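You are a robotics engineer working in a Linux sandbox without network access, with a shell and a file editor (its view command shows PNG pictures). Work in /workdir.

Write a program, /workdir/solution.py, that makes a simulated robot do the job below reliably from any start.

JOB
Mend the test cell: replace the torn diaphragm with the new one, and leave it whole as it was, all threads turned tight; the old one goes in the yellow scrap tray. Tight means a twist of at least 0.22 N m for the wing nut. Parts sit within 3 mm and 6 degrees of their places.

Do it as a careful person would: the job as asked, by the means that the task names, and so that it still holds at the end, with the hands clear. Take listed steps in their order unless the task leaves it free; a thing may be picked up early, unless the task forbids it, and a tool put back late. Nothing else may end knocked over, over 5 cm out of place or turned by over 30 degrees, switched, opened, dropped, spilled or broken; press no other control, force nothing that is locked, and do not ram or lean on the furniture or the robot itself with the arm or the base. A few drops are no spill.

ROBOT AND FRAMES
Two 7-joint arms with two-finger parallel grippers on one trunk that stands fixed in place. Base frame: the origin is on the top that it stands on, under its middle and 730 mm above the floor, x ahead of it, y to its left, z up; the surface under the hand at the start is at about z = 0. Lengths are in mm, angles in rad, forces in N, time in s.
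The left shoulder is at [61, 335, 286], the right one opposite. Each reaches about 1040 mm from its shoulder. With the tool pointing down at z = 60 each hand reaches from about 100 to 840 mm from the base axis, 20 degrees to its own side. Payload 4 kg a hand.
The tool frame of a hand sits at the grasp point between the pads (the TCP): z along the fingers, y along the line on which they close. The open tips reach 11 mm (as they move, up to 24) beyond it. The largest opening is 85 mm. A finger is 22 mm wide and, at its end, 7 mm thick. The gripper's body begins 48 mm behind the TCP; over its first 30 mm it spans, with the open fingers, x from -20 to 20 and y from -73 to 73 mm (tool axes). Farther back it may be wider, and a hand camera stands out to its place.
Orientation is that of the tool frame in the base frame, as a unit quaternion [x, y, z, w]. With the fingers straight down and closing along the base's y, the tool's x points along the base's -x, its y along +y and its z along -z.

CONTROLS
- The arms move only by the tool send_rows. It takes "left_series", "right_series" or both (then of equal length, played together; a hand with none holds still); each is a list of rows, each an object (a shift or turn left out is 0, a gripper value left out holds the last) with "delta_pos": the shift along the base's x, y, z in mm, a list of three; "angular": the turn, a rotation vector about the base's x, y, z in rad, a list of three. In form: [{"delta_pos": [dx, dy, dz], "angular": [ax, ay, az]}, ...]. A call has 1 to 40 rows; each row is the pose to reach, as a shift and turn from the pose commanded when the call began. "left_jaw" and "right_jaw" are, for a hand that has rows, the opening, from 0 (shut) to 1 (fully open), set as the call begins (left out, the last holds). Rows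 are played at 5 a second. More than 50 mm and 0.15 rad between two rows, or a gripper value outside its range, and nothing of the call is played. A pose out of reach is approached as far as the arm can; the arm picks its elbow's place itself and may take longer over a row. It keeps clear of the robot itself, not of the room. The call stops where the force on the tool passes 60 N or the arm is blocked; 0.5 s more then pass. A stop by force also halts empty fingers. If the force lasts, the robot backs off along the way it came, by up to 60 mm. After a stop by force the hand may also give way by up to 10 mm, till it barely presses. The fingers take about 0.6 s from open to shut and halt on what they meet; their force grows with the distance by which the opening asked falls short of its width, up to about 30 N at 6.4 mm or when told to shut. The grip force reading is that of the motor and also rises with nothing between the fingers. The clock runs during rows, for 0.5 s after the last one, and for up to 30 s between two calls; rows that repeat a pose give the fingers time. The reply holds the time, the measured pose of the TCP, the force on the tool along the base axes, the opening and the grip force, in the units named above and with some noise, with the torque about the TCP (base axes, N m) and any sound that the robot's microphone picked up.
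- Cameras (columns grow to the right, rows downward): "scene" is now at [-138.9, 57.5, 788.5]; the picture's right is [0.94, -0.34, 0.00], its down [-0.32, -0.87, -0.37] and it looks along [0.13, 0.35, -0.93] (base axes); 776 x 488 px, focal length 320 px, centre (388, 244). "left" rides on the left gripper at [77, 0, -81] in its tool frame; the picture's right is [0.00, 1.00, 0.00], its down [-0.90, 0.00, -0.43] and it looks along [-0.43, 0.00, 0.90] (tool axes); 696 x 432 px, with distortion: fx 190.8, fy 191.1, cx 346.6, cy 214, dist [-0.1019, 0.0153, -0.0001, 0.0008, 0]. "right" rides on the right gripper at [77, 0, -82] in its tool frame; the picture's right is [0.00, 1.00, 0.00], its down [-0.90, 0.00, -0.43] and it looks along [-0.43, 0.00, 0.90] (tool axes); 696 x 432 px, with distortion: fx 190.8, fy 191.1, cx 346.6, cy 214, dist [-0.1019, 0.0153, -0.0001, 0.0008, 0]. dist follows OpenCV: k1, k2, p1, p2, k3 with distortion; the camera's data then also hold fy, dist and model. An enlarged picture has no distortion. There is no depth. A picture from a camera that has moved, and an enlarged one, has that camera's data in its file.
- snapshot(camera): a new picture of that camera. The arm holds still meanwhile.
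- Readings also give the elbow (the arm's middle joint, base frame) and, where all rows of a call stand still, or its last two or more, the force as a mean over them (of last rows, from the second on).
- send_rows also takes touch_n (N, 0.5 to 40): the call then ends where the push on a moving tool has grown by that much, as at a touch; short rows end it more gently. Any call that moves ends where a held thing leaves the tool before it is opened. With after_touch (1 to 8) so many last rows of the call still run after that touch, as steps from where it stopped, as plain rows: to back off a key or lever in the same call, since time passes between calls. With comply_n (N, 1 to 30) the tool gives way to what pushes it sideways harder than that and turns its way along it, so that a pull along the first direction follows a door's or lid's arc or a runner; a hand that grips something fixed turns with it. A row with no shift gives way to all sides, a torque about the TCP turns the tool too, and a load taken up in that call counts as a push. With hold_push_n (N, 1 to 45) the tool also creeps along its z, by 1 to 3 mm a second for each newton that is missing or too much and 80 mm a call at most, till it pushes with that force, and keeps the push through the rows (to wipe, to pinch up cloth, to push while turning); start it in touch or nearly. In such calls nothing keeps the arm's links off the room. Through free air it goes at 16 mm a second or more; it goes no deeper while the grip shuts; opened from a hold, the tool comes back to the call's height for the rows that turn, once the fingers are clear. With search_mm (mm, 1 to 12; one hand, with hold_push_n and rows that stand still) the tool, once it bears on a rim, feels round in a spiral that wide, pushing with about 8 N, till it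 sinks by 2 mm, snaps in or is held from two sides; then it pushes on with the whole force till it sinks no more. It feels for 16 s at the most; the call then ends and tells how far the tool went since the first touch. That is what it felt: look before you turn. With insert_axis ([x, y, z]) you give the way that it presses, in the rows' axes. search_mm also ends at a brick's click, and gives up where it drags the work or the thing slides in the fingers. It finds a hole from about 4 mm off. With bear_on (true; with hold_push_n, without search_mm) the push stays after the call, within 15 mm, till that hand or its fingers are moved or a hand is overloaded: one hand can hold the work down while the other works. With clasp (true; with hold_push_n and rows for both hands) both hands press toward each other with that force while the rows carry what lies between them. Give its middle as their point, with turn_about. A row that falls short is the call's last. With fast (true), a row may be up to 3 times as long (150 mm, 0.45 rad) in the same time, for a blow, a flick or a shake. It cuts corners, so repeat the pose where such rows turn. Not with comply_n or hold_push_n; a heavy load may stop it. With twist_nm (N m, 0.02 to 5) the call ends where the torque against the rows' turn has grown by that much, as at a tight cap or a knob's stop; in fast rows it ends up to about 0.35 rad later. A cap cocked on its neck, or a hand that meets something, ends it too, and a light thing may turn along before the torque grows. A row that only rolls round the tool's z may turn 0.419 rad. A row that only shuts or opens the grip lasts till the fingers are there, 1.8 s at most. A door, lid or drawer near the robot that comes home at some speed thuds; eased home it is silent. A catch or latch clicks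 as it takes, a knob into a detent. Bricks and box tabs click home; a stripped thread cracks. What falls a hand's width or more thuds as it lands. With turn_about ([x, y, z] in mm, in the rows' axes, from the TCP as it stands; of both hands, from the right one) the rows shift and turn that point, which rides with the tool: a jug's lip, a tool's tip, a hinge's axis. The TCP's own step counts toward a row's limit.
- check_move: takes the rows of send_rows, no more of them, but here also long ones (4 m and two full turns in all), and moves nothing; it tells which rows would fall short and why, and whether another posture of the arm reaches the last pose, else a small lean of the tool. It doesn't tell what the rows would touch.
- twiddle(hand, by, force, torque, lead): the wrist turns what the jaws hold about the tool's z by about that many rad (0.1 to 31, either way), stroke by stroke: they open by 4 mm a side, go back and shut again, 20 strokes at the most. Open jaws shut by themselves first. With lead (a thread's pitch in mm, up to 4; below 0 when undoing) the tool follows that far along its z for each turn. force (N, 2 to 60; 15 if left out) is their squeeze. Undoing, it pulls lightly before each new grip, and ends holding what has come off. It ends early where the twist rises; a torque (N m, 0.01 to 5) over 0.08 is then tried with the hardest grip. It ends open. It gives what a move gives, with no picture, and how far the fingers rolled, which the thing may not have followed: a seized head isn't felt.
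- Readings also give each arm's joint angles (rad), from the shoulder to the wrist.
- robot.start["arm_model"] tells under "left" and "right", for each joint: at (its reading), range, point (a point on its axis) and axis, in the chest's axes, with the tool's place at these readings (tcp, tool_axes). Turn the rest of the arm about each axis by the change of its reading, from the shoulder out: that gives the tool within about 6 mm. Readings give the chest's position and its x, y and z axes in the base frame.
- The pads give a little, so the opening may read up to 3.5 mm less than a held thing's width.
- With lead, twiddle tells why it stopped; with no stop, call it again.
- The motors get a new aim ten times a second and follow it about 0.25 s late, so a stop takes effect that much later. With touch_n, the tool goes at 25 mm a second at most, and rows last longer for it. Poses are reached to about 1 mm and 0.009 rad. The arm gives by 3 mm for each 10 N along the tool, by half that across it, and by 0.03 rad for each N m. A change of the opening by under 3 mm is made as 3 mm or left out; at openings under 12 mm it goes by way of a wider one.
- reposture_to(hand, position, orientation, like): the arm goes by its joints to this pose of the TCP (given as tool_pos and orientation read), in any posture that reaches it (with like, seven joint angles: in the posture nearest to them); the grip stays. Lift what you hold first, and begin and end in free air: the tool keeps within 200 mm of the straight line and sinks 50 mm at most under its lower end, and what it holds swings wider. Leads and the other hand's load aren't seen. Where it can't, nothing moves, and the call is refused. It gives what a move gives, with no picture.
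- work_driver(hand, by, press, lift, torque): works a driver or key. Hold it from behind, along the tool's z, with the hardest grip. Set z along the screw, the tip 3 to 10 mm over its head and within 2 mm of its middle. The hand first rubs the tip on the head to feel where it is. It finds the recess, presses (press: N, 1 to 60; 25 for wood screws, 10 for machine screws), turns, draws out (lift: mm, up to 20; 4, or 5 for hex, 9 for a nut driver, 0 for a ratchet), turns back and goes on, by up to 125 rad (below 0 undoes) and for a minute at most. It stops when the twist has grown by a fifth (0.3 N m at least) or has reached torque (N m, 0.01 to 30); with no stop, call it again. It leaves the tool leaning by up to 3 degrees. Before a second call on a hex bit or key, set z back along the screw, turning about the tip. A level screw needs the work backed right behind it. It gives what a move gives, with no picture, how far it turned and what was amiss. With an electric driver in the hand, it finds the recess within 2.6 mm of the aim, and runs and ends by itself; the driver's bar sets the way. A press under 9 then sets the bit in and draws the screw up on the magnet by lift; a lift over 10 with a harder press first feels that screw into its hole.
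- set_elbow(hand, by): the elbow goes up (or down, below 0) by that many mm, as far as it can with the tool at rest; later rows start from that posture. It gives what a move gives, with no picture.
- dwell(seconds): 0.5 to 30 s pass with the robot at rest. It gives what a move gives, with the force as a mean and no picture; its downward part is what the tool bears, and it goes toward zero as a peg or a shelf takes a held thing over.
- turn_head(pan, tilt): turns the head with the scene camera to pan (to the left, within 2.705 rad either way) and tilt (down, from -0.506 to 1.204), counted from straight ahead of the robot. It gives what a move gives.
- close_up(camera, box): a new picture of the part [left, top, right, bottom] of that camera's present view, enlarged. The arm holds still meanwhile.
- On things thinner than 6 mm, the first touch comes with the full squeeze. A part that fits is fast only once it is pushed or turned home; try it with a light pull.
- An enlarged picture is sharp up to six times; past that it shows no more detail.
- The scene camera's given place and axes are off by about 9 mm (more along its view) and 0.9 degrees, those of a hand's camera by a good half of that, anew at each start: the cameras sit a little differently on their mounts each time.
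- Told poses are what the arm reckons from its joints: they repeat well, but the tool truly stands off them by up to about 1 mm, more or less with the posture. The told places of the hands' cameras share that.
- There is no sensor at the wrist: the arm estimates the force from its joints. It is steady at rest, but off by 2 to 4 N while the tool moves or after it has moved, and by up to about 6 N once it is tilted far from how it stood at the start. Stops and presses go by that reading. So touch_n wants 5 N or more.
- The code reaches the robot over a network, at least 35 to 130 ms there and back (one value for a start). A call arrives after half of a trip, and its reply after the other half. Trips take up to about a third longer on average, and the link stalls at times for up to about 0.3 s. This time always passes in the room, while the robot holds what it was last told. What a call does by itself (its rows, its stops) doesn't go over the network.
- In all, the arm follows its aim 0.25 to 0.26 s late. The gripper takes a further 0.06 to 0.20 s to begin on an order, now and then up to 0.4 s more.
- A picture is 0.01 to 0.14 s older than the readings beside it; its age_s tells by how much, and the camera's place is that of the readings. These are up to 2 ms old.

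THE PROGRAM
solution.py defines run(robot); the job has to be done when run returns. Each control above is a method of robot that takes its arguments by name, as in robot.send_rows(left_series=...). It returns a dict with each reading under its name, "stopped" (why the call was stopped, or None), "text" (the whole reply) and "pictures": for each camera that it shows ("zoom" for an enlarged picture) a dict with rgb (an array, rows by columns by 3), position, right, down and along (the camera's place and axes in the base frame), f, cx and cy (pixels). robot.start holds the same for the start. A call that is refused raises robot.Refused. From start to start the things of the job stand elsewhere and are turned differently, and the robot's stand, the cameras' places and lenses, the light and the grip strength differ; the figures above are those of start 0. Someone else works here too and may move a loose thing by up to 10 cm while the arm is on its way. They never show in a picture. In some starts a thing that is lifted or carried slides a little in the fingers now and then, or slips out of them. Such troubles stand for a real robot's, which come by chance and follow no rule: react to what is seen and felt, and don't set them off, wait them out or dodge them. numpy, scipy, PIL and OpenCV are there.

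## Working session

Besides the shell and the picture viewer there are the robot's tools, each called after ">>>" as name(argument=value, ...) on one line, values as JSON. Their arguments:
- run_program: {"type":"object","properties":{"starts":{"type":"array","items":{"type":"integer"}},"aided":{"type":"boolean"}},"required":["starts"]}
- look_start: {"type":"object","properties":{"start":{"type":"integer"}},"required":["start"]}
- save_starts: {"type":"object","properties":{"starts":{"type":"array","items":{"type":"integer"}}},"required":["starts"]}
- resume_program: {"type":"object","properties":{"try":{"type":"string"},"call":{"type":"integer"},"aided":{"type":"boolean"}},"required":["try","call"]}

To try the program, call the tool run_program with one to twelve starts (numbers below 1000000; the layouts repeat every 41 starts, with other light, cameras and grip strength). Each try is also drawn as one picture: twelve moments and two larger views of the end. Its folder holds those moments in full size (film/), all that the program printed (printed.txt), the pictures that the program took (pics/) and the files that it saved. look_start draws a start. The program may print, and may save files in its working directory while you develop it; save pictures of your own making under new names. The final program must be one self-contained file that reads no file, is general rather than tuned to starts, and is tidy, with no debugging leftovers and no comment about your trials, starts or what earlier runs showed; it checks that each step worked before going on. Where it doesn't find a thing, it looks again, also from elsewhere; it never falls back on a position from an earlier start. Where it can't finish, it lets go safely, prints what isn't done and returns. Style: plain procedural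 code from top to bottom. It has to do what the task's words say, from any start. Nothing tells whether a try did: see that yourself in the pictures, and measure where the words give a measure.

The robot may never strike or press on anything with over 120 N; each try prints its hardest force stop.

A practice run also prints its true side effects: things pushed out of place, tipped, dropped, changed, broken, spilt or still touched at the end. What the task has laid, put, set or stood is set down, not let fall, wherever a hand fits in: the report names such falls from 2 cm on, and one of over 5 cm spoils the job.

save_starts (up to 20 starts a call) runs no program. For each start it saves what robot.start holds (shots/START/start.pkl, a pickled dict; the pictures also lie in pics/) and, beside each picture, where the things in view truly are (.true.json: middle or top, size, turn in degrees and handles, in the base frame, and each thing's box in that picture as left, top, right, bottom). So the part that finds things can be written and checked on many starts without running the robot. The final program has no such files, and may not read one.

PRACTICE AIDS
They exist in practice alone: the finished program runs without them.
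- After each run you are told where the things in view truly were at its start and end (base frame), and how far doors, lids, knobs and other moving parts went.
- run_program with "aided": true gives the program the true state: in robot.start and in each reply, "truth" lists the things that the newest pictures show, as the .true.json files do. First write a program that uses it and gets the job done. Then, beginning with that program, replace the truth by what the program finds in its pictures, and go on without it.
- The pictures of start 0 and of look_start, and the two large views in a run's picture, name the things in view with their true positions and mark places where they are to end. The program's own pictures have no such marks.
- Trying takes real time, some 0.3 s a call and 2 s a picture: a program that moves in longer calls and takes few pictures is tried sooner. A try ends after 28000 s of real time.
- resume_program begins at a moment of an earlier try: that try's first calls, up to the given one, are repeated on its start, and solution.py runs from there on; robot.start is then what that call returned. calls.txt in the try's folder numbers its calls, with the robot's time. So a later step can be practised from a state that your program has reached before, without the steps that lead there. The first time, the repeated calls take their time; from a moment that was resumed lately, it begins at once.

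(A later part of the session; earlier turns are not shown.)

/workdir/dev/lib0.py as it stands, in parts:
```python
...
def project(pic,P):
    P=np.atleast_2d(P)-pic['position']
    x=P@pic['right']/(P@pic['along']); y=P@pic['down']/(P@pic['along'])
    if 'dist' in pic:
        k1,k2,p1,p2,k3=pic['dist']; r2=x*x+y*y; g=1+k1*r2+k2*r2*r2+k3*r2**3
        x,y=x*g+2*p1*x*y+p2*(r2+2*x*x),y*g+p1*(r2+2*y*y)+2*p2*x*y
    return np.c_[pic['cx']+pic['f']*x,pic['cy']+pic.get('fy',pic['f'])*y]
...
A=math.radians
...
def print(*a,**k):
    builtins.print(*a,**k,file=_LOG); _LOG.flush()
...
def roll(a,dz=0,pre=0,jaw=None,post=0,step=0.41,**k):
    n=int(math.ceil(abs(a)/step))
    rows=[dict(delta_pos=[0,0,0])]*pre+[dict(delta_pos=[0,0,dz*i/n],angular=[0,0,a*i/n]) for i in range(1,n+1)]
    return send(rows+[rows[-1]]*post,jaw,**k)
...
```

View /workdir/pics/m.png

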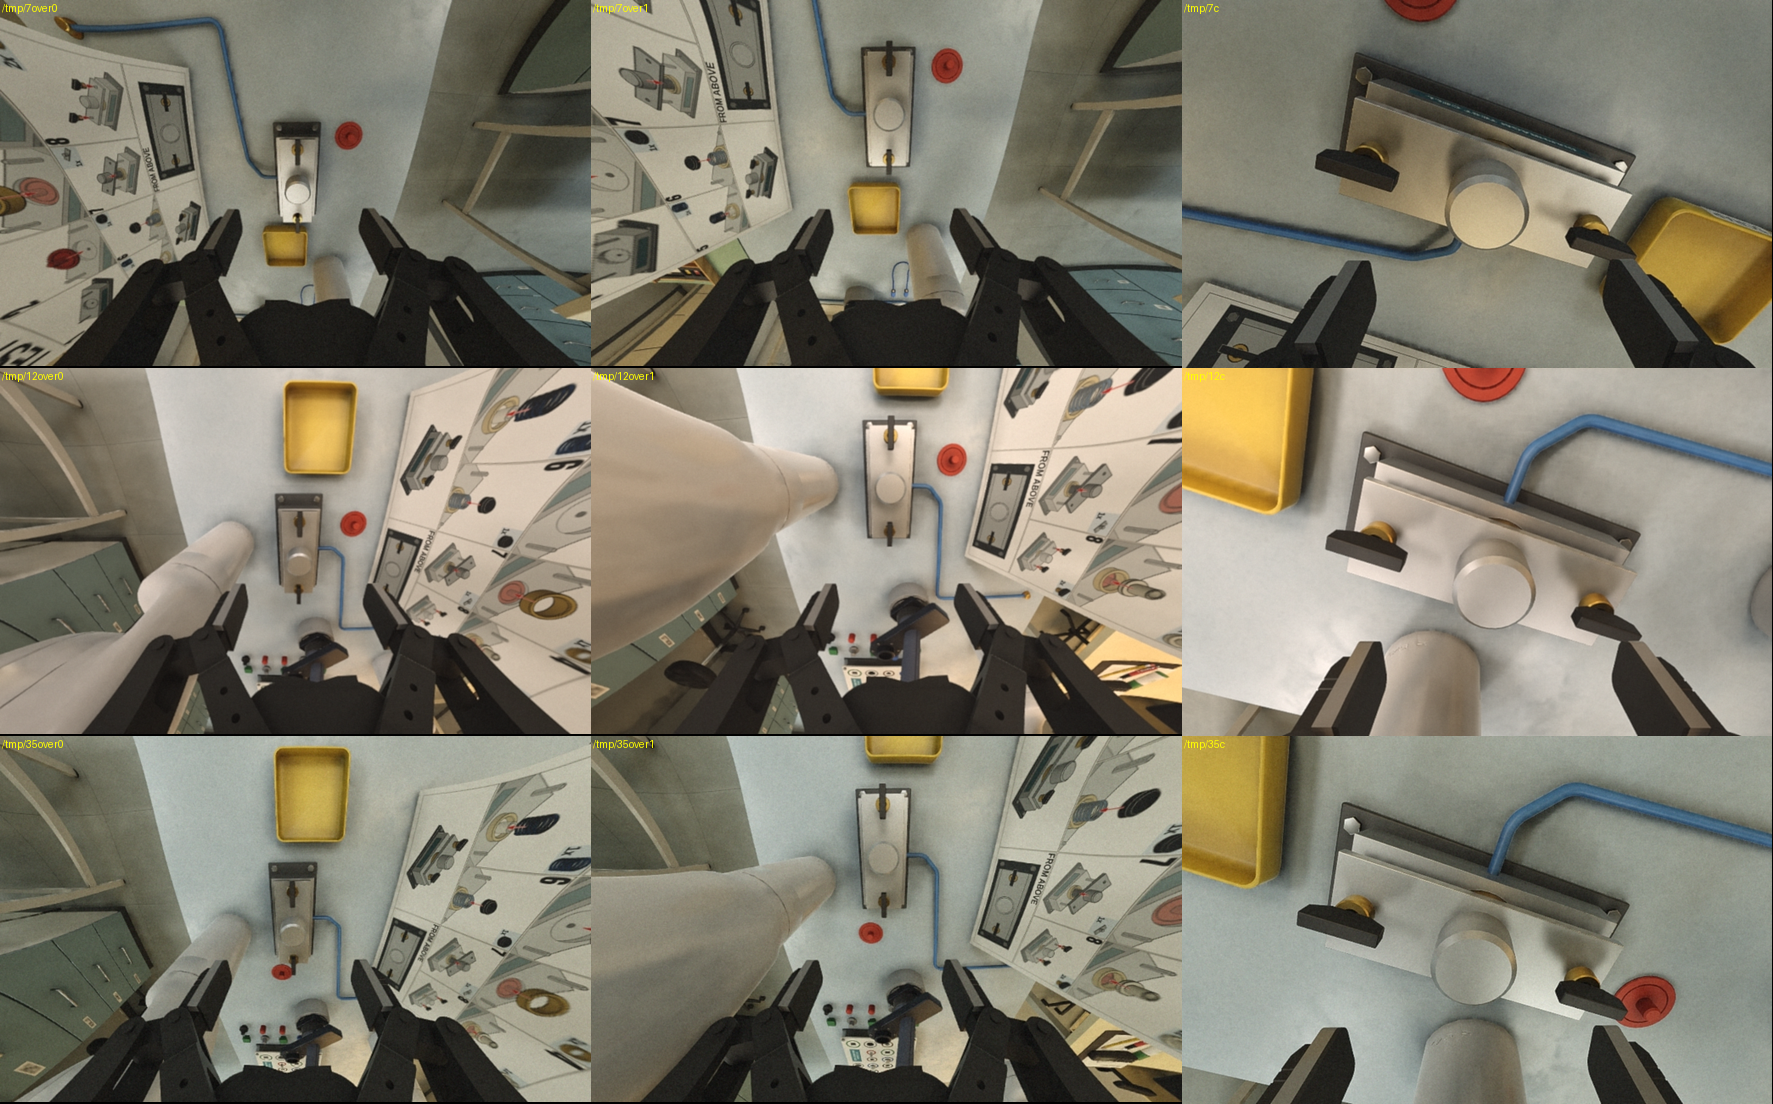

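```bash
mkdir -p /workdir/src; cd /workdir; cat > src/a_head.py <<'E'
"""Replace the torn diaphragm of the test cell.

One arm does the job while the other stands aside.  Every part is found by
fitting its outline to pictures of the hand camera, on the bench, in the cell
and in the fingers.  Lengths are in mm and angles in rad; a pose is a 4 x 4
matrix in the base frame, and a part's own origin is the middle of its foot.
"""
import itertools
import math

import cv2
import numpy as np
from scipy.spatial import ConvexHull
from scipy.spatial.transform import Rotation

UP = np.array([0.0, 0.0, 1.0])
TURN = 2 * math.pi
DEG = math.pi / 180


# ---------------------------------------------------------------- geometry

def pose_of(place=(0, 0, 0), turn=(0, 0, 0)):
    pose = np.eye(4)
    pose[:3, :3] = Rotation.from_rotvec(turn).as_matrix()
    pose[:3, 3] = place
    return pose


def standing(place, yaw=0.0):
    return pose_of(place, yaw * UP)


def apply(pose, points):
    return np.asarray(points, float) @ pose[:3, :3].T + pose[:3, 3]


def inverse(pose):
    return np.linalg.inv(pose)


def shifted(pose, shift):
    return pose_of(shift) @ pose


def heading(angle):
    return np.array([math.cos(angle), math.sin(angle), 0.0])


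def bearing(vector):
    return math.atan2(vector[1], vector[0])


def wrap(angle, period=TURN):
    return (angle + period / 2) % period - period / 2


def unit(vectors):
    return vectors / np.maximum(np.linalg.norm(vectors, axis=-1, keepdims=True), 1e-9)


def apart(a, b):
    """The level distance between two places."""
    return math.hypot(a[0] - b[0], a[1] - b[1])


def tilt_of(pose):
    return math.acos(min(1.0, max(-1.0, pose[2, 2])))


def yaw_of(pose):
    return bearing(pose[:3, 0])


E
cat > src/b_shapes.py <<'E'
# ------------------------------------------------------------------ shapes

def lathe(profile, x=0.0):
    """A turned solid from its (radius, height) outline, counter-clockwise."""
    profile = np.array(profile, float)
    section = np.zeros((500, 200), np.uint8)
    cv2.fillPoly(section, [np.round(profile * 5).astype(np.int32)], 1)
    section = cv2.erode(section, np.ones((3, 3), np.uint8), borderValue=1)
    return {"kind": "lathe", "profile": profile, "at": np.array([x, 0.0, 0.0]), "section": section}


def prism(one_face, other_face):
    faces = np.array([one_face, other_face], float)
    return {"kind": "prism", "faces": faces, "planes": ConvexHull(faces.reshape(-1, 3)).equations}


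def block(x0, x1, y0, y1, z0, z1):
    corners = [(x0, y0), (x1, y0), (x1, y1), (x0, y1)]
    return prism([(x, y, z0) for x, y in corners], [(x, y, z1) for x, y in corners])


def coil(radius, wire, turns, z0, z1):
    return {"kind": "coil", "radius": radius, "wire": wire, "turns": turns, "z0": z0, "z1": z1}


def inside(solid, points):
    if solid["kind"] == "prism":
        return (points @ solid["planes"][:, :3].T + solid["planes"][:, 3]).max(-1) < -0.15
    if solid["kind"] == "lathe":
        local = points - solid["at"]
        r = np.clip(np.hypot(local[..., 0], local[..., 1]) * 5 + 0.5, 0, 199).astype(int)
        z = np.clip(local[..., 2] * 5 + 0.5, 0, 499).astype(int)
        return (solid["section"][z, r] > 0) & (local[..., 2] > 0.2)
    pitch = (solid["z1"] - solid["z0"]) / solid["turns"]
    phase = np.arctan2(points[..., 1], points[..., 0]) / TURN % 1
    lap = np.clip(np.round((points[..., 2] - solid["z0"]) / pitch - phase), 0, solid["turns"] - 1)
    across = np.hypot(points[..., 0], points[..., 1]) - solid["radius"]
    return np.hypot(across, points[..., 2] - solid["z0"] - (lap + phase) * pitch) < solid["wire"] - 0.25


def along_line(a, b, gap):
    count = int(np.linalg.norm(b - a) / gap)
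    share = (np.arange(count)[:, None] + 0.5) / max(count, 1)
    return a + share * (b - a), np.tile(unit(b - a), (count, 1))


def outline(solid, eye, gap):
    """Points and directions along the edges and contours that an eye may see."""
    lines = []
    if solid["kind"] == "prism":
        one, other = solid["faces"]
        for i in range(len(one)):
            for a, b in ((one[i - 1], one[i]), (other[i - 1], other[i]), (one[i], other[i])):
                lines.append(along_line(a, b, gap))
    elif solid["kind"] == "lathe":
        sight = eye - solid["at"]
        for (r0, z0), (r, z) in zip(np.roll(solid["profile"], 1, 0), solid["profile"]):
            angles = np.linspace(0, TURN, int(TURN * r / gap), endpoint=False)
            out = np.stack([np.cos(angles), np.sin(angles), 0 * angles], 1)
            lines.append((solid["at"] + r * out + z * UP, np.cross(UP, out)))
            if r == r0 and z > z0 and math.hypot(*sight[:2]) > r > 0:
                for side in (-1, 1):
                    rim = heading(bearing(sight) + side * math.acos(r / math.hypot(*sight[:2])))
                    lines.append(along_line(solid["at"] + r * rim + z0 * UP, solid["at"] + r * rim + z * UP, gap))
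    else:
        share = np.linspace(0, 1, int(solid["turns"] * TURN * solid["radius"] / gap))
        angles = share * solid["turns"] * TURN
        core = np.stack([solid["radius"] * np.cos(angles), solid["radius"] * np.sin(angles),
                         solid["z0"] + share * (solid["z1"] - solid["z0"])], 1)
        run = unit(np.gradient(core, axis=0))
        out = unit(np.cross(run, eye - core)) * solid["wire"]
        lines += [(core + out, run), (core - out, run)]
    return np.concatenate([line[0] for line in lines]), np.concatenate([line[1] for line in lines])


def hidden(points, eye, bodies):
    """Which points lie behind or in one of the bodies, given as (solids, pose)."""
    steps = 0.7 * 1.11 ** np.arange(50) + 0.35 * np.arange(50)
    rays = points[:, None] + unit(eye - points)[:, None] * steps[:, None]
    rays = np.where((steps < np.linalg.norm(eye - points, axis=1)[:, None])[..., None], rays, eye)
    covered = np.zeros(len(points), bool)
    for solids, pose in bodies:
        local = apply(inverse(pose), rays)
        for solid in solids:
            covered[~covered] = inside(solid, local[~covered]).any(1)
    return covered


E
cat > dev/vis0.py <<'E'
def view_of(picture, mount=None):
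    told = np.eye(4)
    told[:3] = np.stack([picture[k] for k in ("right", "down", "along", "position")], 1)
    told[:3, :3] = Rotation.from_matrix(told[:3, :3]).as_matrix()
    return {"told": told, "pose": told if mount is None else told @ mount, "rgb": picture["rgb"],
            "focal": np.array([picture["f"], picture.get("fy", picture["f"])]),
            "centre": np.array([picture["cx"], picture["cy"]]), "dist": picture.get("dist")}
E
cat > src/d_vision.py <<'E'
# ------------------------------------------------------------------ vision

def view_of(picture, mount=np.eye(4)):
    """A picture with its camera; mount is the camera's true pose in its told one."""
    told = np.eye(4)
    told[:3] = np.stack([picture[key] for key in ("right", "down", "along", "position")], 1)
    told[:3, :3] = Rotation.from_matrix(told[:3, :3]).as_matrix()
    return {"told": told, "pose": told @ mount, "rgb": np.asarray(picture["rgb"]), "dist": picture.get("dist"),
            "focal": np.array([picture["f"], picture.get("fy", picture["f"])]),
            "centre": np.array([picture["cx"], picture["cy"]]), "fingers": [], "slopes": {}}


def project(view, points):
    local = apply(inverse(view["pose"]), points)
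    flat = local[..., :2] / np.maximum(local[..., 2:], 1e-3)
    if view["dist"] is not None:
        k1, k2, p1, p2, k3 = view["dist"]
        flat = np.clip(flat, -9, 9)
        x, y = flat[..., 0], flat[..., 1]
        r2 = x * x + y * y
        gain = 1 + r2 * (k1 + r2 * (k2 + r2 * k3))
        flat = np.stack([x * gain + 2 * p1 * x * y + p2 * (r2 + 2 * x * x),
                         y * gain + p1 * (r2 + 2 * y * y) + 2 * p2 * x * y], -1)
    return flat * view["focal"] + view["centre"] - 0.5


def in_frame(view, pixels, margin=4):
    rows, columns = view["rgb"].shape[:2]
    return ((pixels >= margin) & (pixels < np.array([columns, rows]) - margin)).all(-1)


def pixels_per_mm(view, point):
    return view["focal"][0] / max(30.0, apply(inverse(view["pose"]), point)[2])


def pick_up(image, pixels):
    """The image's values at any array of pixel places."""
    flat = np.clip(pixels, -5, 5000).astype(np.float32).reshape(-1, pixels.shape[-2], 2)
    values = [cv2.remap(image, flat[i:i + 30000], None, cv2.INTER_LINEAR) for i in range(0, len(flat), 30000)]
    return np.concatenate(values).reshape(pixels.shape[:-1] + image.shape[2:])


def slopes(view, blur):
    """The picture's structure tensor, in units of its own grain."""
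    blur = max(1.0, round(blur * 2) / 2)
    if blur not in view["slopes"]:
        smooth = cv2.GaussianBlur(np.log(view["rgb"].astype(np.float32) + 25), (0, 0), blur)
        dx, dy = (cv2.Sobel(smooth, cv2.CV_32F, *order) for order in ((1, 0), (0, 1)))
        tensor = np.stack([(dx * dx).sum(2), (dx * dy).sum(2), (dy * dy).sum(2)], 2)
        grain = max(np.median(tensor[::3, ::3, 0] + tensor[::3, ::3, 2]), (0.03 / blur) ** 2)
        view["slopes"][blur] = tensor / np.float32(grain)
    return view["slopes"][blur]


def edge_strength(tensor, pixels, normals):
    """How much steeper the picture is across an edge than along it."""
    xx, xy, yy = np.moveaxis(pick_up(tensor, pixels), -1, 0)
    nx, ny = normals[..., 0], normals[..., 1]
    across = np.maximum(xx * nx * nx + 2 * xy * nx * ny + yy * ny * ny, 0)
    return np.maximum(np.sqrt(across) - 1.5 * np.sqrt(np.maximum(xx + yy - across, 0)), 0)


def seen_edges(view, solids, pose, others, gap):
    """The part's edge points and directions, in its own frame, that show in the view."""
    eye = view["pose"][:3, 3]
    lines = [outline(solid, apply(inverse(pose), eye), gap) for solid in solids]
    points, runs = (np.concatenate(column) for column in zip(*lines))
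    keep = in_frame(view, project(view, apply(pose, points)))
    points, runs = points[keep], runs[keep]
    keep = ~hidden(apply(pose, points), eye, [(solids, pose)] + list(others) + view["fingers"])
    return points[keep], runs[keep]


def edges_in_picture(view, pose, points, runs):
    pixels = project(view, apply(pose, points))
    ahead = unit(project(view, apply(pose, points + 0.1 * runs)) - pixels)
    return pixels, ahead[:, ::-1] * (1, -1)


def edge_offsets(view, pixels, normals, reach):
    """For each edge point, the way to the likeliest edge within reach, and a weight."""
    steps = np.linspace(-1, 1, 33) * max(2.0 * reach, 2.5)
    strength = edge_strength(slopes(view, reach / 4), pixels[:, None] + normals[:, None] * steps[:, None],
                             normals[:, None])
    before, here, after = strength[:, :-2], strength[:, 1:-1], strength[:, 2:]
    merit = (here >= before) * (here > after) * here / (here + 4) * np.exp(-0.5 * (steps[1:-1] / max(reach, 1)) ** 2)
    best = np.arange(len(pixels)), merit.argmax(1)
    bend = np.minimum(before[best] - 2 * here[best] + after[best], -1e-6)
    offsets = steps[1:-1][best[1]] + np.clip((before[best] - after[best]) / (2 * bend), -1, 1) * (steps[1] - steps[0])
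    return offsets, merit[best] * (here[best] > 1.5)


def nudged(pose, step, frame):
    """The pose shifted and turned by six numbers in the axes of a frame."""
    return frame @ pose_of(step[:3], step[3:]) @ inverse(frame) @ pose


def fit_step(rows, offsets, weights, reach, total, spread):
    """One robust least-squares step; spread is how far each number may stray from zero."""
    step = np.zeros(len(spread))
    for _ in range(4):
        weight = weights / (1 + ((offsets - rows @ step) / (0.5 * reach)) ** 2) ** 2 / reach ** 2
        step = np.linalg.solve(rows.T @ (rows * weight[:, None]) + np.diag(spread ** -2.0),
                               rows.T @ (weight * offsets) - total / spread ** 2)
    return step


def refine(view, solids, pose, others, spread, frame=None, reaches=(1.0, 0.6, 0.4, 0.3, 0.25), gap=1.5):
    """Draws the part's edges onto those of the picture; gives the pose and how well they match."""
    frame = pose if frame is None else frame
    spread = np.maximum(spread, 1e-6)
    total = np.zeros(6)
    scale = pixels_per_mm(view, pose[:3, 3])
    for i, reach in enumerate(reaches):
        now = nudged(pose, total, frame)
        if i in (0, len(reaches) // 2):
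            points, runs = seen_edges(view, solids, now, others, gap)
        if len(points) < 12:
            return now, 0.0
        pixels, normals = edges_in_picture(view, now, points, runs)
        offsets, weights = edge_offsets(view, pixels, normals, reach * scale)
        rows = np.stack([((project(view, apply(nudged(pose, total + step, frame), points)) - pixels) * normals).sum(1)
                         for step in 1e-4 * np.eye(6)], 1) / 1e-4
        total += fit_step(rows, offsets, weights, max(reach * scale, 1.0), total, spread)
    now = nudged(pose, total, frame)
    offsets, weights = edge_offsets(view, *edges_in_picture(view, now, points, runs), 0.25 * scale)
    return now, float(np.mean(weights * (np.abs(offsets) < max(0.4 * scale, 1.0))))


def search(view, solids, poses, others, shifts, coarse, count=1, gap=2.5):
    """The best few of the poses, each tried at all the shifts, which lie about coarse apart."""
    found = []
    for pose in poses:
        points, runs = seen_edges(view, solids, pose, others, gap)
        if len(points) < 12:
            continue
        normals = edges_in_picture(view, pose, points, runs)[1]
        tensor = slopes(view, 0.6 * coarse * pixels_per_mm(view, pose[:3, 3]))
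        strength = edge_strength(tensor, project(view, apply(pose, points) + shifts[:, None]), normals)
        scores = (strength / (strength + 4)).mean(1)
        for _ in range(count):
            best = scores.argmax()
            found.append((float(scores[best]), shifted(pose, shifts[best])))
            scores[np.linalg.norm(shifts - shifts[best], axis=1) < 2.5 * coarse] = -1
    return [pose for _, pose in sorted(found, key=lambda pair: -pair[0])[:count]]


def grid(reach, step, one=(1, 0, 0), other=(0, 1, 0)):
    ticks = np.arange(-round(reach / step), round(reach / step) + 1) * step
    return (ticks[:, None, None] * np.array(one) + ticks[None, :, None] * np.array(other)).reshape(-1, 3)


def calibrate(views, solids, pose, mount, reaches):
    """Fits a standing thing's place and yaw together with the camera's mount."""
    spread = np.array([30, 30, 0.2, 6, 6, 6, 0.012, 0.012, 0.012])

    def arrange(numbers):
        for view in views:
            view["pose"] = view["told"] @ pose_of(numbers[3:6], numbers[6:])
        return standing(pose[:3, 3] + (numbers[0], numbers[1], 0), yaw_of(pose) + numbers[2])

    total = np.r_[0, 0, 0, mount[:3, 3], Rotation.from_matrix(mount[:3, :3]).as_rotvec()]
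    for i, reach in enumerate(reaches):
        now = arrange(total)
        if i % 3 == 0:
            edges = [seen_edges(view, solids, now, [], 3.0) for view in views]
        drawn = [edges_in_picture(view, now, *edge) for view, edge in zip(views, edges)]
        scales = [pixels_per_mm(view, now[:3, 3]) for view in views]
        measured = [edge_offsets(view, *lines, reach * scale) for view, lines, scale in zip(views, drawn, scales)]
        rows = []
        for step in 1e-4 * np.eye(9):
            moved = arrange(total + step)
            rows.append(np.concatenate([((project(view, apply(moved, edge[0])) - pixels) * normals).sum(1) / scale
                                        for view, edge, (pixels, normals), scale in zip(views, edges, drawn, scales)]))
        offsets = np.concatenate([pair[0] / scale for pair, scale in zip(measured, scales)])
        weights = np.concatenate([pair[1] for pair in measured])
        total += fit_step(np.stack(rows, 1) / 1e-4, offsets, weights * 0.1, reach, total, spread)
    return arrange(total), pose_of(total[3:6], total[6:]), float(np.mean(weights * (np.abs(offsets) < 0.6)))


E
cat > dev/off.py <<'E'
import pickle,json,glob,sys,time,os
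from PIL import Image
for f in sorted(glob.glob('/workdir/src/[a-e]_*.py')): exec(compile(open(f).read(),f,'exec'))
np.set_printoptions(precision=2,suppress=True,linewidth=170)
def loadpic(png):
    d=json.load(open(png[:-4]+'.json')); d={k:(np.array(v) if isinstance(v,list) else v) for k,v in d.items()}
    d['rgb']=np.array(Image.open(png).convert('RGB')); return d
def draw(view,items,k=1,gap=1.0):
    im=cv2.resize(view['rgb'],None,fx=k,fy=k,interpolation=cv2.INTER_CUBIC)
    for it in items:
        P,T=seen_edges(view,it[0],it[1],it[2] if len(it)>2 else [],gap)
        for q in project(view,apply(it[1],P)): cv2.circle(im,tuple(np.round(((q+.5)*k-.5)*16).astype(int)),10,(0,255,0),-1,cv2.LINE_AA,4)
    return im
def sheet(ims,cols,sc=1.0,out='/workdir/pics/m.png'):
    ims=[cv2.resize(i,None,fx=sc,fy=sc,interpolation=cv2.INTER_AREA) for i in ims]
    h=max(i.shape[0] for i in ims); w=max(i.shape[1] for i in ims)
    W=np.zeros((h*((len(ims)+cols-1)//cols),w*cols,3),np.uint8)
    for n,i in enumerate(ims): W[h*(n//cols):h*(n//cols)+i.shape[0],w*(n%cols):w*(n%cols)+i.shape[1]]=i
    Image.fromarray(W).save(out)
E
cat > dev/g1.py <<'E'
exec(open('/workdir/dev/off.py').read())
def hexb(x,y,r,z0,z1): 
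    c=[(x+r*math.cos(a),y+r*math.sin(a)) for a in np.arange(6)*TURN/6]
    return prism([(a,b,z0) for a,b in c],[(a,b,z1) for a,b in c])
def cell(d):
    s=[block(-d['px'],d['px'],-d['py'],d['py'],0,d['pz']),block(-d['bx'],d['bx'],-d['by'],d['by'],d['pz'],42),block(-83,83,-29,29,53,61),
       lathe([(0,61),(22,61),(22,91-d['dc']),(22-d['dr'],91),(0,91)])]
    s+=[hexb(a*d['hx'],b*d['hy'],d['hr'],d['pz'],d['hz']) for a in(-1,1) for b in(-1,1)]
    for x in(-68,68):
        s.append(lathe([(0,61),(9.5,61),(9.5,72),(0,72)],x))
        w=[(-10,72),(10,72),(19,78),(19,86),(14,89),(-14,89),(-19,86),(-19,78)]
        s.append(prism([(x+a,-4,z) for a,z in w],[(x+a,4,z) for a,z in w]))
    return s
d=dict(px=104,py=43,pz=6,bx=86,by=36,dc=3,dr=3,hx=96,hy=31,hr=5.5,hz=10)
if __name__=='__main__':
    s=12
    D=[pickle.load(open(f'/workdir/runs/013_start{s}/cal{i}.pkl','rb')) for i in range(5)]
    vs=[view_of(x['pictures']['zoom']) for x in D]
    pose=standing((155.6,226.3,0),45*DEG)
    sol=cell(d); top=[sol[2],sol[3]]
    print([refine(v,top,search(v,top,[pose],[],grid(12,1),1)[0],[],np.array([3,3,0,0,0,.03]))[0][:3,3] for v in vs])
    p,m,q=calibrate(vs,top,pose,np.eye(4),[4,4,3,3,2,2,1.5,1,1,.7,.5,.4])
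    print(p[:3,3],yaw_of(p)/DEG,m[:3,3],Rotation.from_matrix(m[:3,:3]).as_rotvec()/DEG,q)
    sheet([draw(v,[(sol,p)],k=2,gap=2)[:700] for v in (vs[2],vs[3])],1)
E
python3 dev/g1.py
```

```text
[array([159.39, 217.42,   0.  ]), array([160.7 , 219.29,   0.  ]), array([159.71, 218.91,   0.  ]), array([150.04, 220.26,   0.  ]), array([146.78, 229.15,   0.  ])]
[155.04 224.41   0.  ] 44.980265452405725 [0.88 0.2  2.18] [0.25 0.06 0.18] 0.22187200677773536
```

View /workdir/pics/m.png

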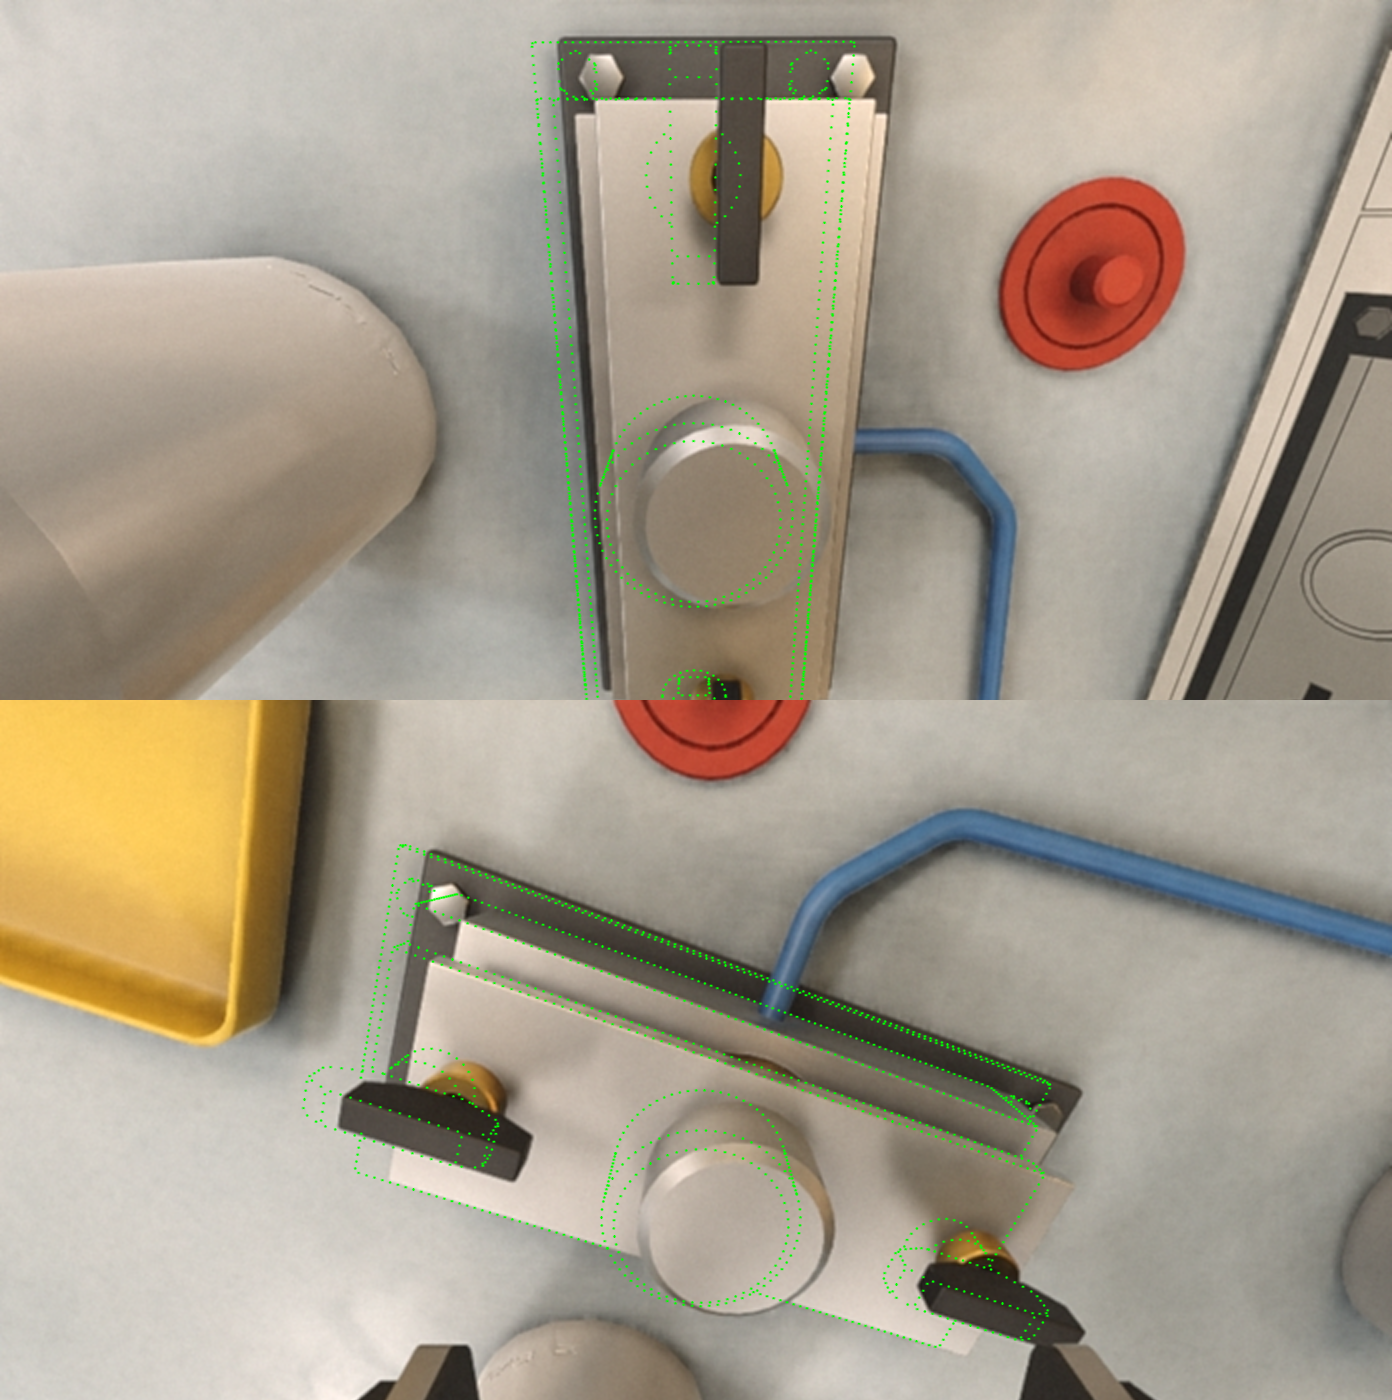

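```bash
cd /workdir; python3 - <<'E'
s=open('src/d_vision.py').read()
i=s.index('def calibrate(')
s=s[:i]+'''def calibrate(views, solids, guesses):
    """Fits a standing thing's place and yaw together with the camera's mount; guesses has a pose per view."""
    spread = np.array([1e3, 1e3, 1e3, 6, 6, 6, 0.012, 0.012, 0.012])
    numbers = np.r_[guesses[-1][:2, 3], yaw_of(guesses[-1]), np.zeros(6)]

    def arrange(values):
        for view in views:
            view["pose"] = view["told"] @ pose_of(values[3:6], values[6:])
        return standing((values[0], values[1], 0), values[2])

    def misfit(values):
        pose = arrange(values)
        return np.concatenate([((project(view, apply(pose, points)) - targets) * normals).sum(1)
                               for view, (points, targets, normals) in zip(views, matches)]
                              + [0.3 * (values / spread)[3:]])

    for reaches in ((2.5, 2, 1.5, 1, 0.7, 0.5), (0.7, 0.5, 0.4)):
        matches = []
        for view, guess in zip(views, guesses):
            pose = refine(view, solids, guess, [], [3, 3, 3, 0.01, 0.01, 0.03], reaches=reaches, gap=3.0)[0]
            points, runs = seen_edges(view, solids, pose, [], 3.0)
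            pixels, normals = edges_in_picture(view, pose, points, runs)
            scale = pixels_per_mm(view, pose[:3, 3])
            offsets, weights = edge_offsets(view, pixels, normals, 0.4 * scale)
            matches.append((points, pixels + offsets[:, None] * normals, normals * weights[:, None] ** 0.5 / scale))
        numbers = least_squares(misfit, numbers, loss="soft_l1", f_scale=0.15, x_scale=[1, 1, 0.01] + [1] * 3 + [0.01] * 3).x
        guesses = [arrange(numbers)] * len(views)
    return guesses[0], pose_of(numbers[3:6], numbers[6:]), float(np.percentile(np.abs(misfit(numbers)), 75))


'''
open('src/d_vision.py','w').write(s)
s=open('src/a_head.py').read().replace("from scipy.spatial import ConvexHull","from scipy.optimize import least_squares\nfrom scipy.spatial import ConvexHull")
open('src/a_head.py','w').write(s)
E
cat >> dev/off.py <<'E'
import builtins
def fit_dims(build,d,free,items,reaches=(1,.7,.5,.4,.3),gap=1.5,posefree=(1,1,0,0,0,1),prior=2.0):
    """items: list of [view,pose,others]; fits dims + per-item pose"""
    G=globals(); d=dict(d)
    def outl(dd,eye,tape):
        it=iter(tape) if tape else None
        def myint(x):
            if it is not None: return next(it)
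            tape.append(builtins.int(x)); return tape[-1]
        sol=build(dd); G['int']=myint
        try: L=[outline(s,eye,gap) for s in sol]
        finally: del G['int']
        return sol,np.concatenate([l[0] for l in L]),np.concatenate([l[1] for l in L])
    pf=[i for i in range(6) if posefree[i]]
    for reach in reaches:
        n=len(free); blocks=[]
        for v,pose,others in items:
            eye=apply(inverse(pose),v['pose'][:3,3]); tape=[]
            sol,P,T=outl(d,eye,tape)
            k=in_frame(v,project(v,apply(pose,P))); k[k]=~hidden(apply(pose,P[k]),v['pose'][:3,3],[(sol,pose)]+others+v['fingers'])
            q,nr=edges_in_picture(v,pose,P[k],T[k]); sc=pixels_per_mm(v,pose[:3,3])
            o,w=edge_offsets(v,q,nr,reach*sc)
            J=[]
            for f in free:
                dd=dict(d); dd[f]+=1e-3
                J.append(((project(v,apply(pose,outl(dd,eye,tape)[1][k]))-q)*nr).sum(1)/1e-3)
            for i in pf:
                J.append(((project(v,apply(nudged(pose,1e-4*np.eye(6)[i],pose),P[k]))-q)*nr).sum(1)/1e-4)
            blocks.append((np.stack(J,1)/sc,o/sc,w))
        m=len(pf); N=n+m*len(items); A=np.zeros((sum(len(b[1]) for b in blocks),N)); r=0
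        for j,(J,o,w) in enumerate(blocks):
            A[r:r+len(o),:n]=J[:,:n]; A[r:r+len(o),n+m*j:n+m*j+m]=J[:,n:]; r+=len(o)
        sp=np.r_[[prior]*n,np.tile([2 if i<3 else .05 for i in pf],len(items))]
        o=np.concatenate([b[1] for b in blocks]); w=np.concatenate([b[2] for b in blocks])
        st=fit_step(A,o,w,reach,np.zeros(N),sp)
        for i,f in enumerate(free): d[f]=float(d[f]+st[i])
        for j,it in enumerate(items):
            s6=np.zeros(6); s6[pf]=st[n+m*j:n+m*j+m]; it[1]=nudged(it[1],s6,it[1])
    return {k:round(v,2) for k,v in d.items()}
E
cat > dev/g2.py <<'E'
exec(open('/workdir/dev/off.py').read())
def hexb(x,y,r,z0,z1,ph): 
    c=[(x+r*math.cos(a+ph),y+r*math.sin(a+ph)) for a in np.arange(6)*TURN/6]
    return prism([(a,b,z0) for a,b in c],[(a,b,z1) for a,b in c])
def cell(d):
    s=[block(-d['px'],d['px'],-d['py'],d['py'],0,d['pz']),block(-d['bx'],d['bx'],-d['by'],d['by'],d['pz'],d['bz']),block(-d['cx'],d['cx'],-d['cy'],d['cy'],53,61),
       lathe([(0,61),(22,61),(22,91-d['dc']),(22-d['dr'],91),(0,91)])]
    s+=[hexb(a*d['hx'],b*d['hy'],d['hr'],d['pz'],d['hz'],d['ph']) for a in(-1,1) for b in(-1,1)]
    for x in(-d['nx'],d['nx']):
        s.append(lathe([(0,61),(d['nr'],61),(d['nr'],d['nz']-1),(d['nr']-1,d['nz']),(0,d['nz'])],x))
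        w=[(d['w0'],d['nz']),(d['w1'],d['z1']),(d['w2'],d['z2'])]; w=w+[(-a,z) for a,z in w[::-1]]
        s.append(prism([(x+a,-d['wy'],z) for a,z in w],[(x+a,d['wy'],z) for a,z in w]))
    return s
d=dict(px=105,py=42,pz=6,bx=86,by=36,bz=42,cx=83,cy=29,dc=3,dr=3,hx=96,hy=32,hr=5.5,hz=10,ph=0,nx=68,nr=9.5,nz=72,w0=9,w1=19,z1=80,w2=18,z2=89,wy=4)
def cal(s,sol):
    D=[pickle.load(open(f'/workdir/runs/013_start{s}/cal{i}.pkl','rb')) for i in range(5)]
    t=[t for x in D for t in x['truth'] if t['name']=='cell cover'][0]
    vs=[view_of(x['pictures']['zoom']) for x in D]
    pose=standing(np.array(t['centre'])*[1,1,0],(t['yaw'] if t['yaw']==-45 else 45)*DEG)
    t0=time.time()
    g=[search(v,sol,[pose],[],grid(16,1.5),1.5,gap=5)[0] for v in vs]
    p,m,q=calibrate(vs,sol,g)
    print(s,p[:3,3]-pose[:3,3],round(yaw_of(p)/DEG,2),m[:3,3],Rotation.from_matrix(m[:3,:3]).as_rotvec()/DEG,round(q,3),round(time.time()-t0,1))
    return vs,p,m
if __name__=='__main__':
  for rnd in range(2):
    items=[]
    for s in (12,35,7,2):
        sol=cell(d)
        vs,p,m=cal(s,sol if rnd else sol[2:4]); items+=[[v,p,[]] for v in vs[1:]]
    d=fit_dims(cell,d,[k for k in d if k!='ph'],items,reaches=(1.5,1.5,1,1,.7,.5,.4),gap=2.5); print(d)
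  sheet([draw(it[0],[(cell(d),it[1])],k=2,gap=2)[:700] for it in (items[2],)],1)
E
time python3 dev/g2.py
```

```text
12 [-0.61  0.5   0.  ] 44.9 [-7.83 -2.14  1.64] [ 0.15 -0.3   0.09] 0.276 0.7
35 [1.72 0.12 0.  ] 44.43 [ 0.33 -9.35  3.96] [-0.61  0.42  1.16] 0.35 0.7
7 [-0.2  -0.08  0.  ] -45.0 [-3.81  2.38  3.42] [-0.19 -0.37  0.44] 0.434 0.7
2 [ 0.54 -0.44  0.  ] 44.9 [0.83 0.77 2.03] [ 0.4  -0.1  -0.07] 0.29 0.7
{'px': 104.1, 'py': 41.04, 'pz': 9.45, 'bx': 85.98, 'by': 36.11, 'bz': 41.86, 'cx': 83.03, 'cy': 28.89, 'dc': 2.91, 'dr': 3.03, 'hx': 95.84, 'hy': 32.7, 'hr': 5.75, 'hz': 10.15, 'ph': 0, 'nx': 67.98, 'nr': 9.48, 'nz': 72.29, 'w0': 7.65, 'w1': 18.69, 'z1': 78.51, 'w2': 18.79, 'z2': 88.75, 'wy': 3.69}
12 [-0.63  0.52  0.  ] 44.92 [-7.58 -2.06  1.79] [ 0.17 -0.36  0.08] 0.302 2.2
35 [-0.07 -0.08  0.  ] 45.04 [ 3.15 -5.01  5.67] [ 0.37 -0.28  0.46] 0.311 2.3
7 [-0.35 -0.17  0.  ] -44.96 [-3.45  1.73  3.37] [-0.37 -0.45  0.47] 0.413 2.4
2 [ 0.6  -0.46  0.  ] 44.91 [0.65 0.78 2.14] [ 0.42 -0.06 -0.08] 0.331 2.3
{'px': 103.93, 'py': 40.53, 'pz': 9.79, 'bx': 86.03, 'by': 36.15, 'bz': 41.87, 'cx': 82.99, 'cy': 28.87, 'dc': 2.98, 'dr': 3.04, 'hx': 96.13, 'hy': 33.12, 'hr': 5.64, 'hz': 10.74, 'ph': 0, 'nx': 67.91, 'nr': 9.44, 'nz': 72.35, 'w0': 6.54, 'w1': 18.64, 'z1': 78.6, 'w2': 18.65, 'z2': 89.14, 'wy': 3.8}
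real	0m53.781s
user	0m57.248s
sys	0m0.411s
```

View /workdir/pics/m.png

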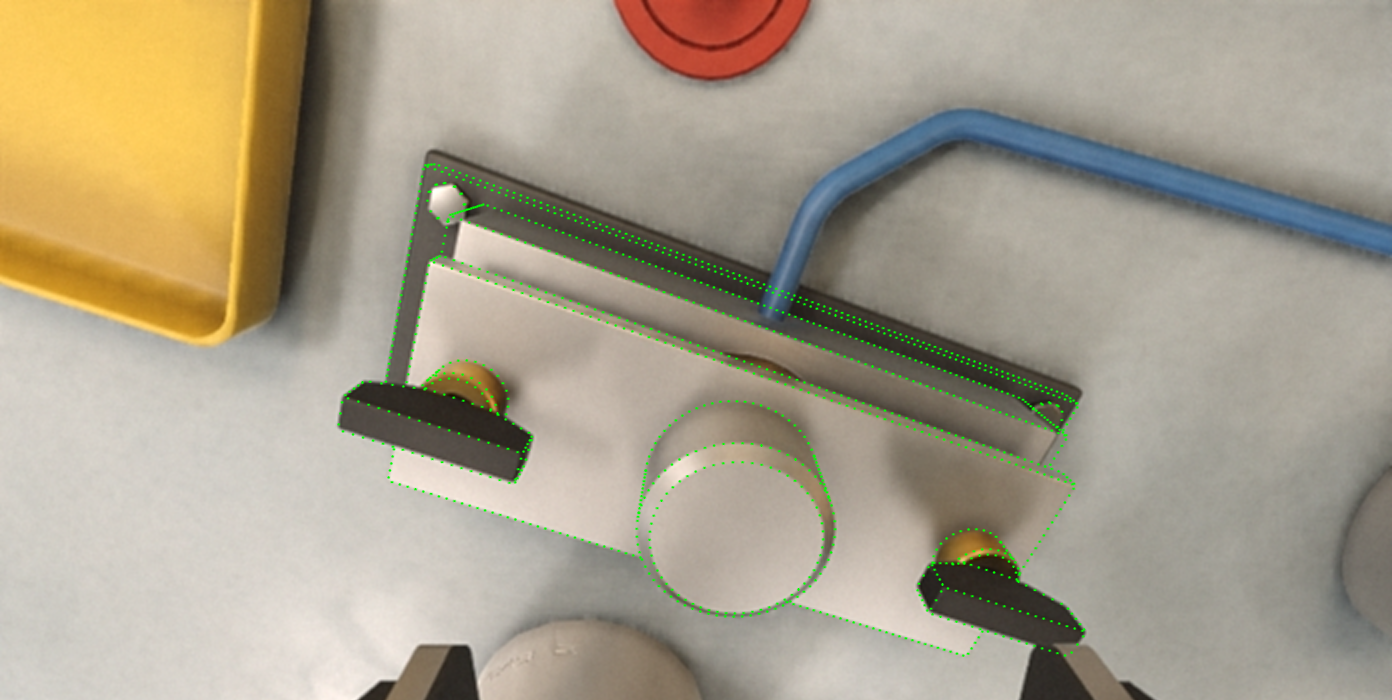

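```bash
cd /workdir; cat > dev/g3.py <<'E'
exec(open('/workdir/dev/g2.py').read().split("if __name__")[0])
d.update({'px': 106, 'py': 46, 'pz': 6, 'hx': 96, 'hy': 34, 'hr': 5.7, 'hz': 10,'nz': 72.35, 'w0': 6.54, 'w1': 18.7, 'z1': 78.6, 'w2': 18.7, 'z2': 89, 'wy': 3.9})
items=[]
for s in (12,35,7,2):
    vs,p,m=cal(s,cell(d)); items+=[[v,p,[]] for v in vs[1:]]
d=fit_dims(cell,d,[k for k in d if k!='ph'],items,reaches=(1.2,1,1,.7,.5,.4,.3),gap=2.5); print(d)
for s in (12,35,7,2,3,4,10,11,15,16,17,39): cal(s,cell(d))
sheet([draw(it[0],[(cell(d),it[1])],k=2,gap=2)[:650,300:1200] for it in (items[1],items[10],items[15],items[7])],2)
E
time python3 dev/g3.py
```

```text
12 [-0.55  0.72  0.  ] 44.9 [-8.16 -1.29  0.88] [ 0.4  -0.25  0.14] 0.414 2.3
35 [-0.   -0.02  0.  ] 45.04 [ 3.59 -5.24  5.71] [ 0.37 -0.37  0.46] 0.389 2.3
7 [-0.12 -0.16  0.  ] -44.98 [-3.51  2.71  3.09] [-0.08 -0.49  0.45] 0.477 2.3
2 [ 0.65 -0.18  0.  ] 44.91 [0.26 1.73 1.05] [ 0.69  0.01 -0.03] 0.438 2.2
{'px': 106.07, 'py': 45.4, 'pz': 5.21, 'bx': 86.46, 'by': 36.29, 'bz': 41.68, 'cx': 83.55, 'cy': 28.99, 'dc': 2.64, 'dr': 2.96, 'hx': 95.9, 'hy': 33.71, 'hr': 5.5, 'hz': 10.38, 'ph': 0, 'nx': 68.17, 'nr': 9.46, 'nz': 72.47, 'w0': 7.3, 'w1': 18.57, 'z1': 78.4, 'w2': 18.83, 'z2': 89.14, 'wy': 3.72}
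12 [-0.61  0.62  0.  ] 44.93 [-7.68 -1.45  0.75] [ 0.33 -0.36  0.07] 0.329 2.3
35 [-0.01 -0.2   0.  ] 45.05 [ 3.76 -5.88  5.5 ] [ 0.21 -0.38  0.43] 0.328 2.4
7 [-0.33 -0.23  0.  ] -44.98 [-3.49  2.19  2.38] [-0.23 -0.45  0.48] 0.422 2.3
2 [ 0.66 -0.37  0.  ] 44.9 [0.78 1.35 1.22] [ 0.59 -0.1  -0.1 ] 0.352 2.5
3 [ 0.33 -0.44  0.  ] 45.07 [-6.81  1.93 -1.52] [-0.31 -0.38 -0.25] 0.353 2.6
4 [-1.21 -0.25  0.  ] 45.03 [-0.65  2.89 10.16] [0.31 0.13 0.11] 0.296 2.3
10 [-0.5   0.31  0.  ] 45.1 [-3.47  2.55  9.03] [-0.56 -0.37 -0.07] 0.268 2.4
11 [1.17 0.57 0.  ] 44.88 [-6.17 -3.89  6.84] [ 0.14  0.05 -0.18] 0.35 2.9
15 [0.77 0.01 0.  ] 44.99 [ 4.14 -1.57 -1.54] [ 0.82 -0.74  0.2 ] 0.353 2.6
16 [-0.13  0.06  0.  ] -44.78 [ -3.99  -1.94 -11.32] [ 0.15 -0.06 -0.48] 0.416 2.5
17 [-0.21  0.48  0.  ] 44.93 [ 5.63  4.83 12.21] [ 0.35 -0.09 -0.04] 0.339 2.4
39 [ 0.4  -0.21  0.  ] -44.9 [  0.93  -4.07 -12.53] [-0.21  0.29  0.16] 0.397 2.5
real	1m0.254s
user	1m4.831s
sys	0m0.756s
```

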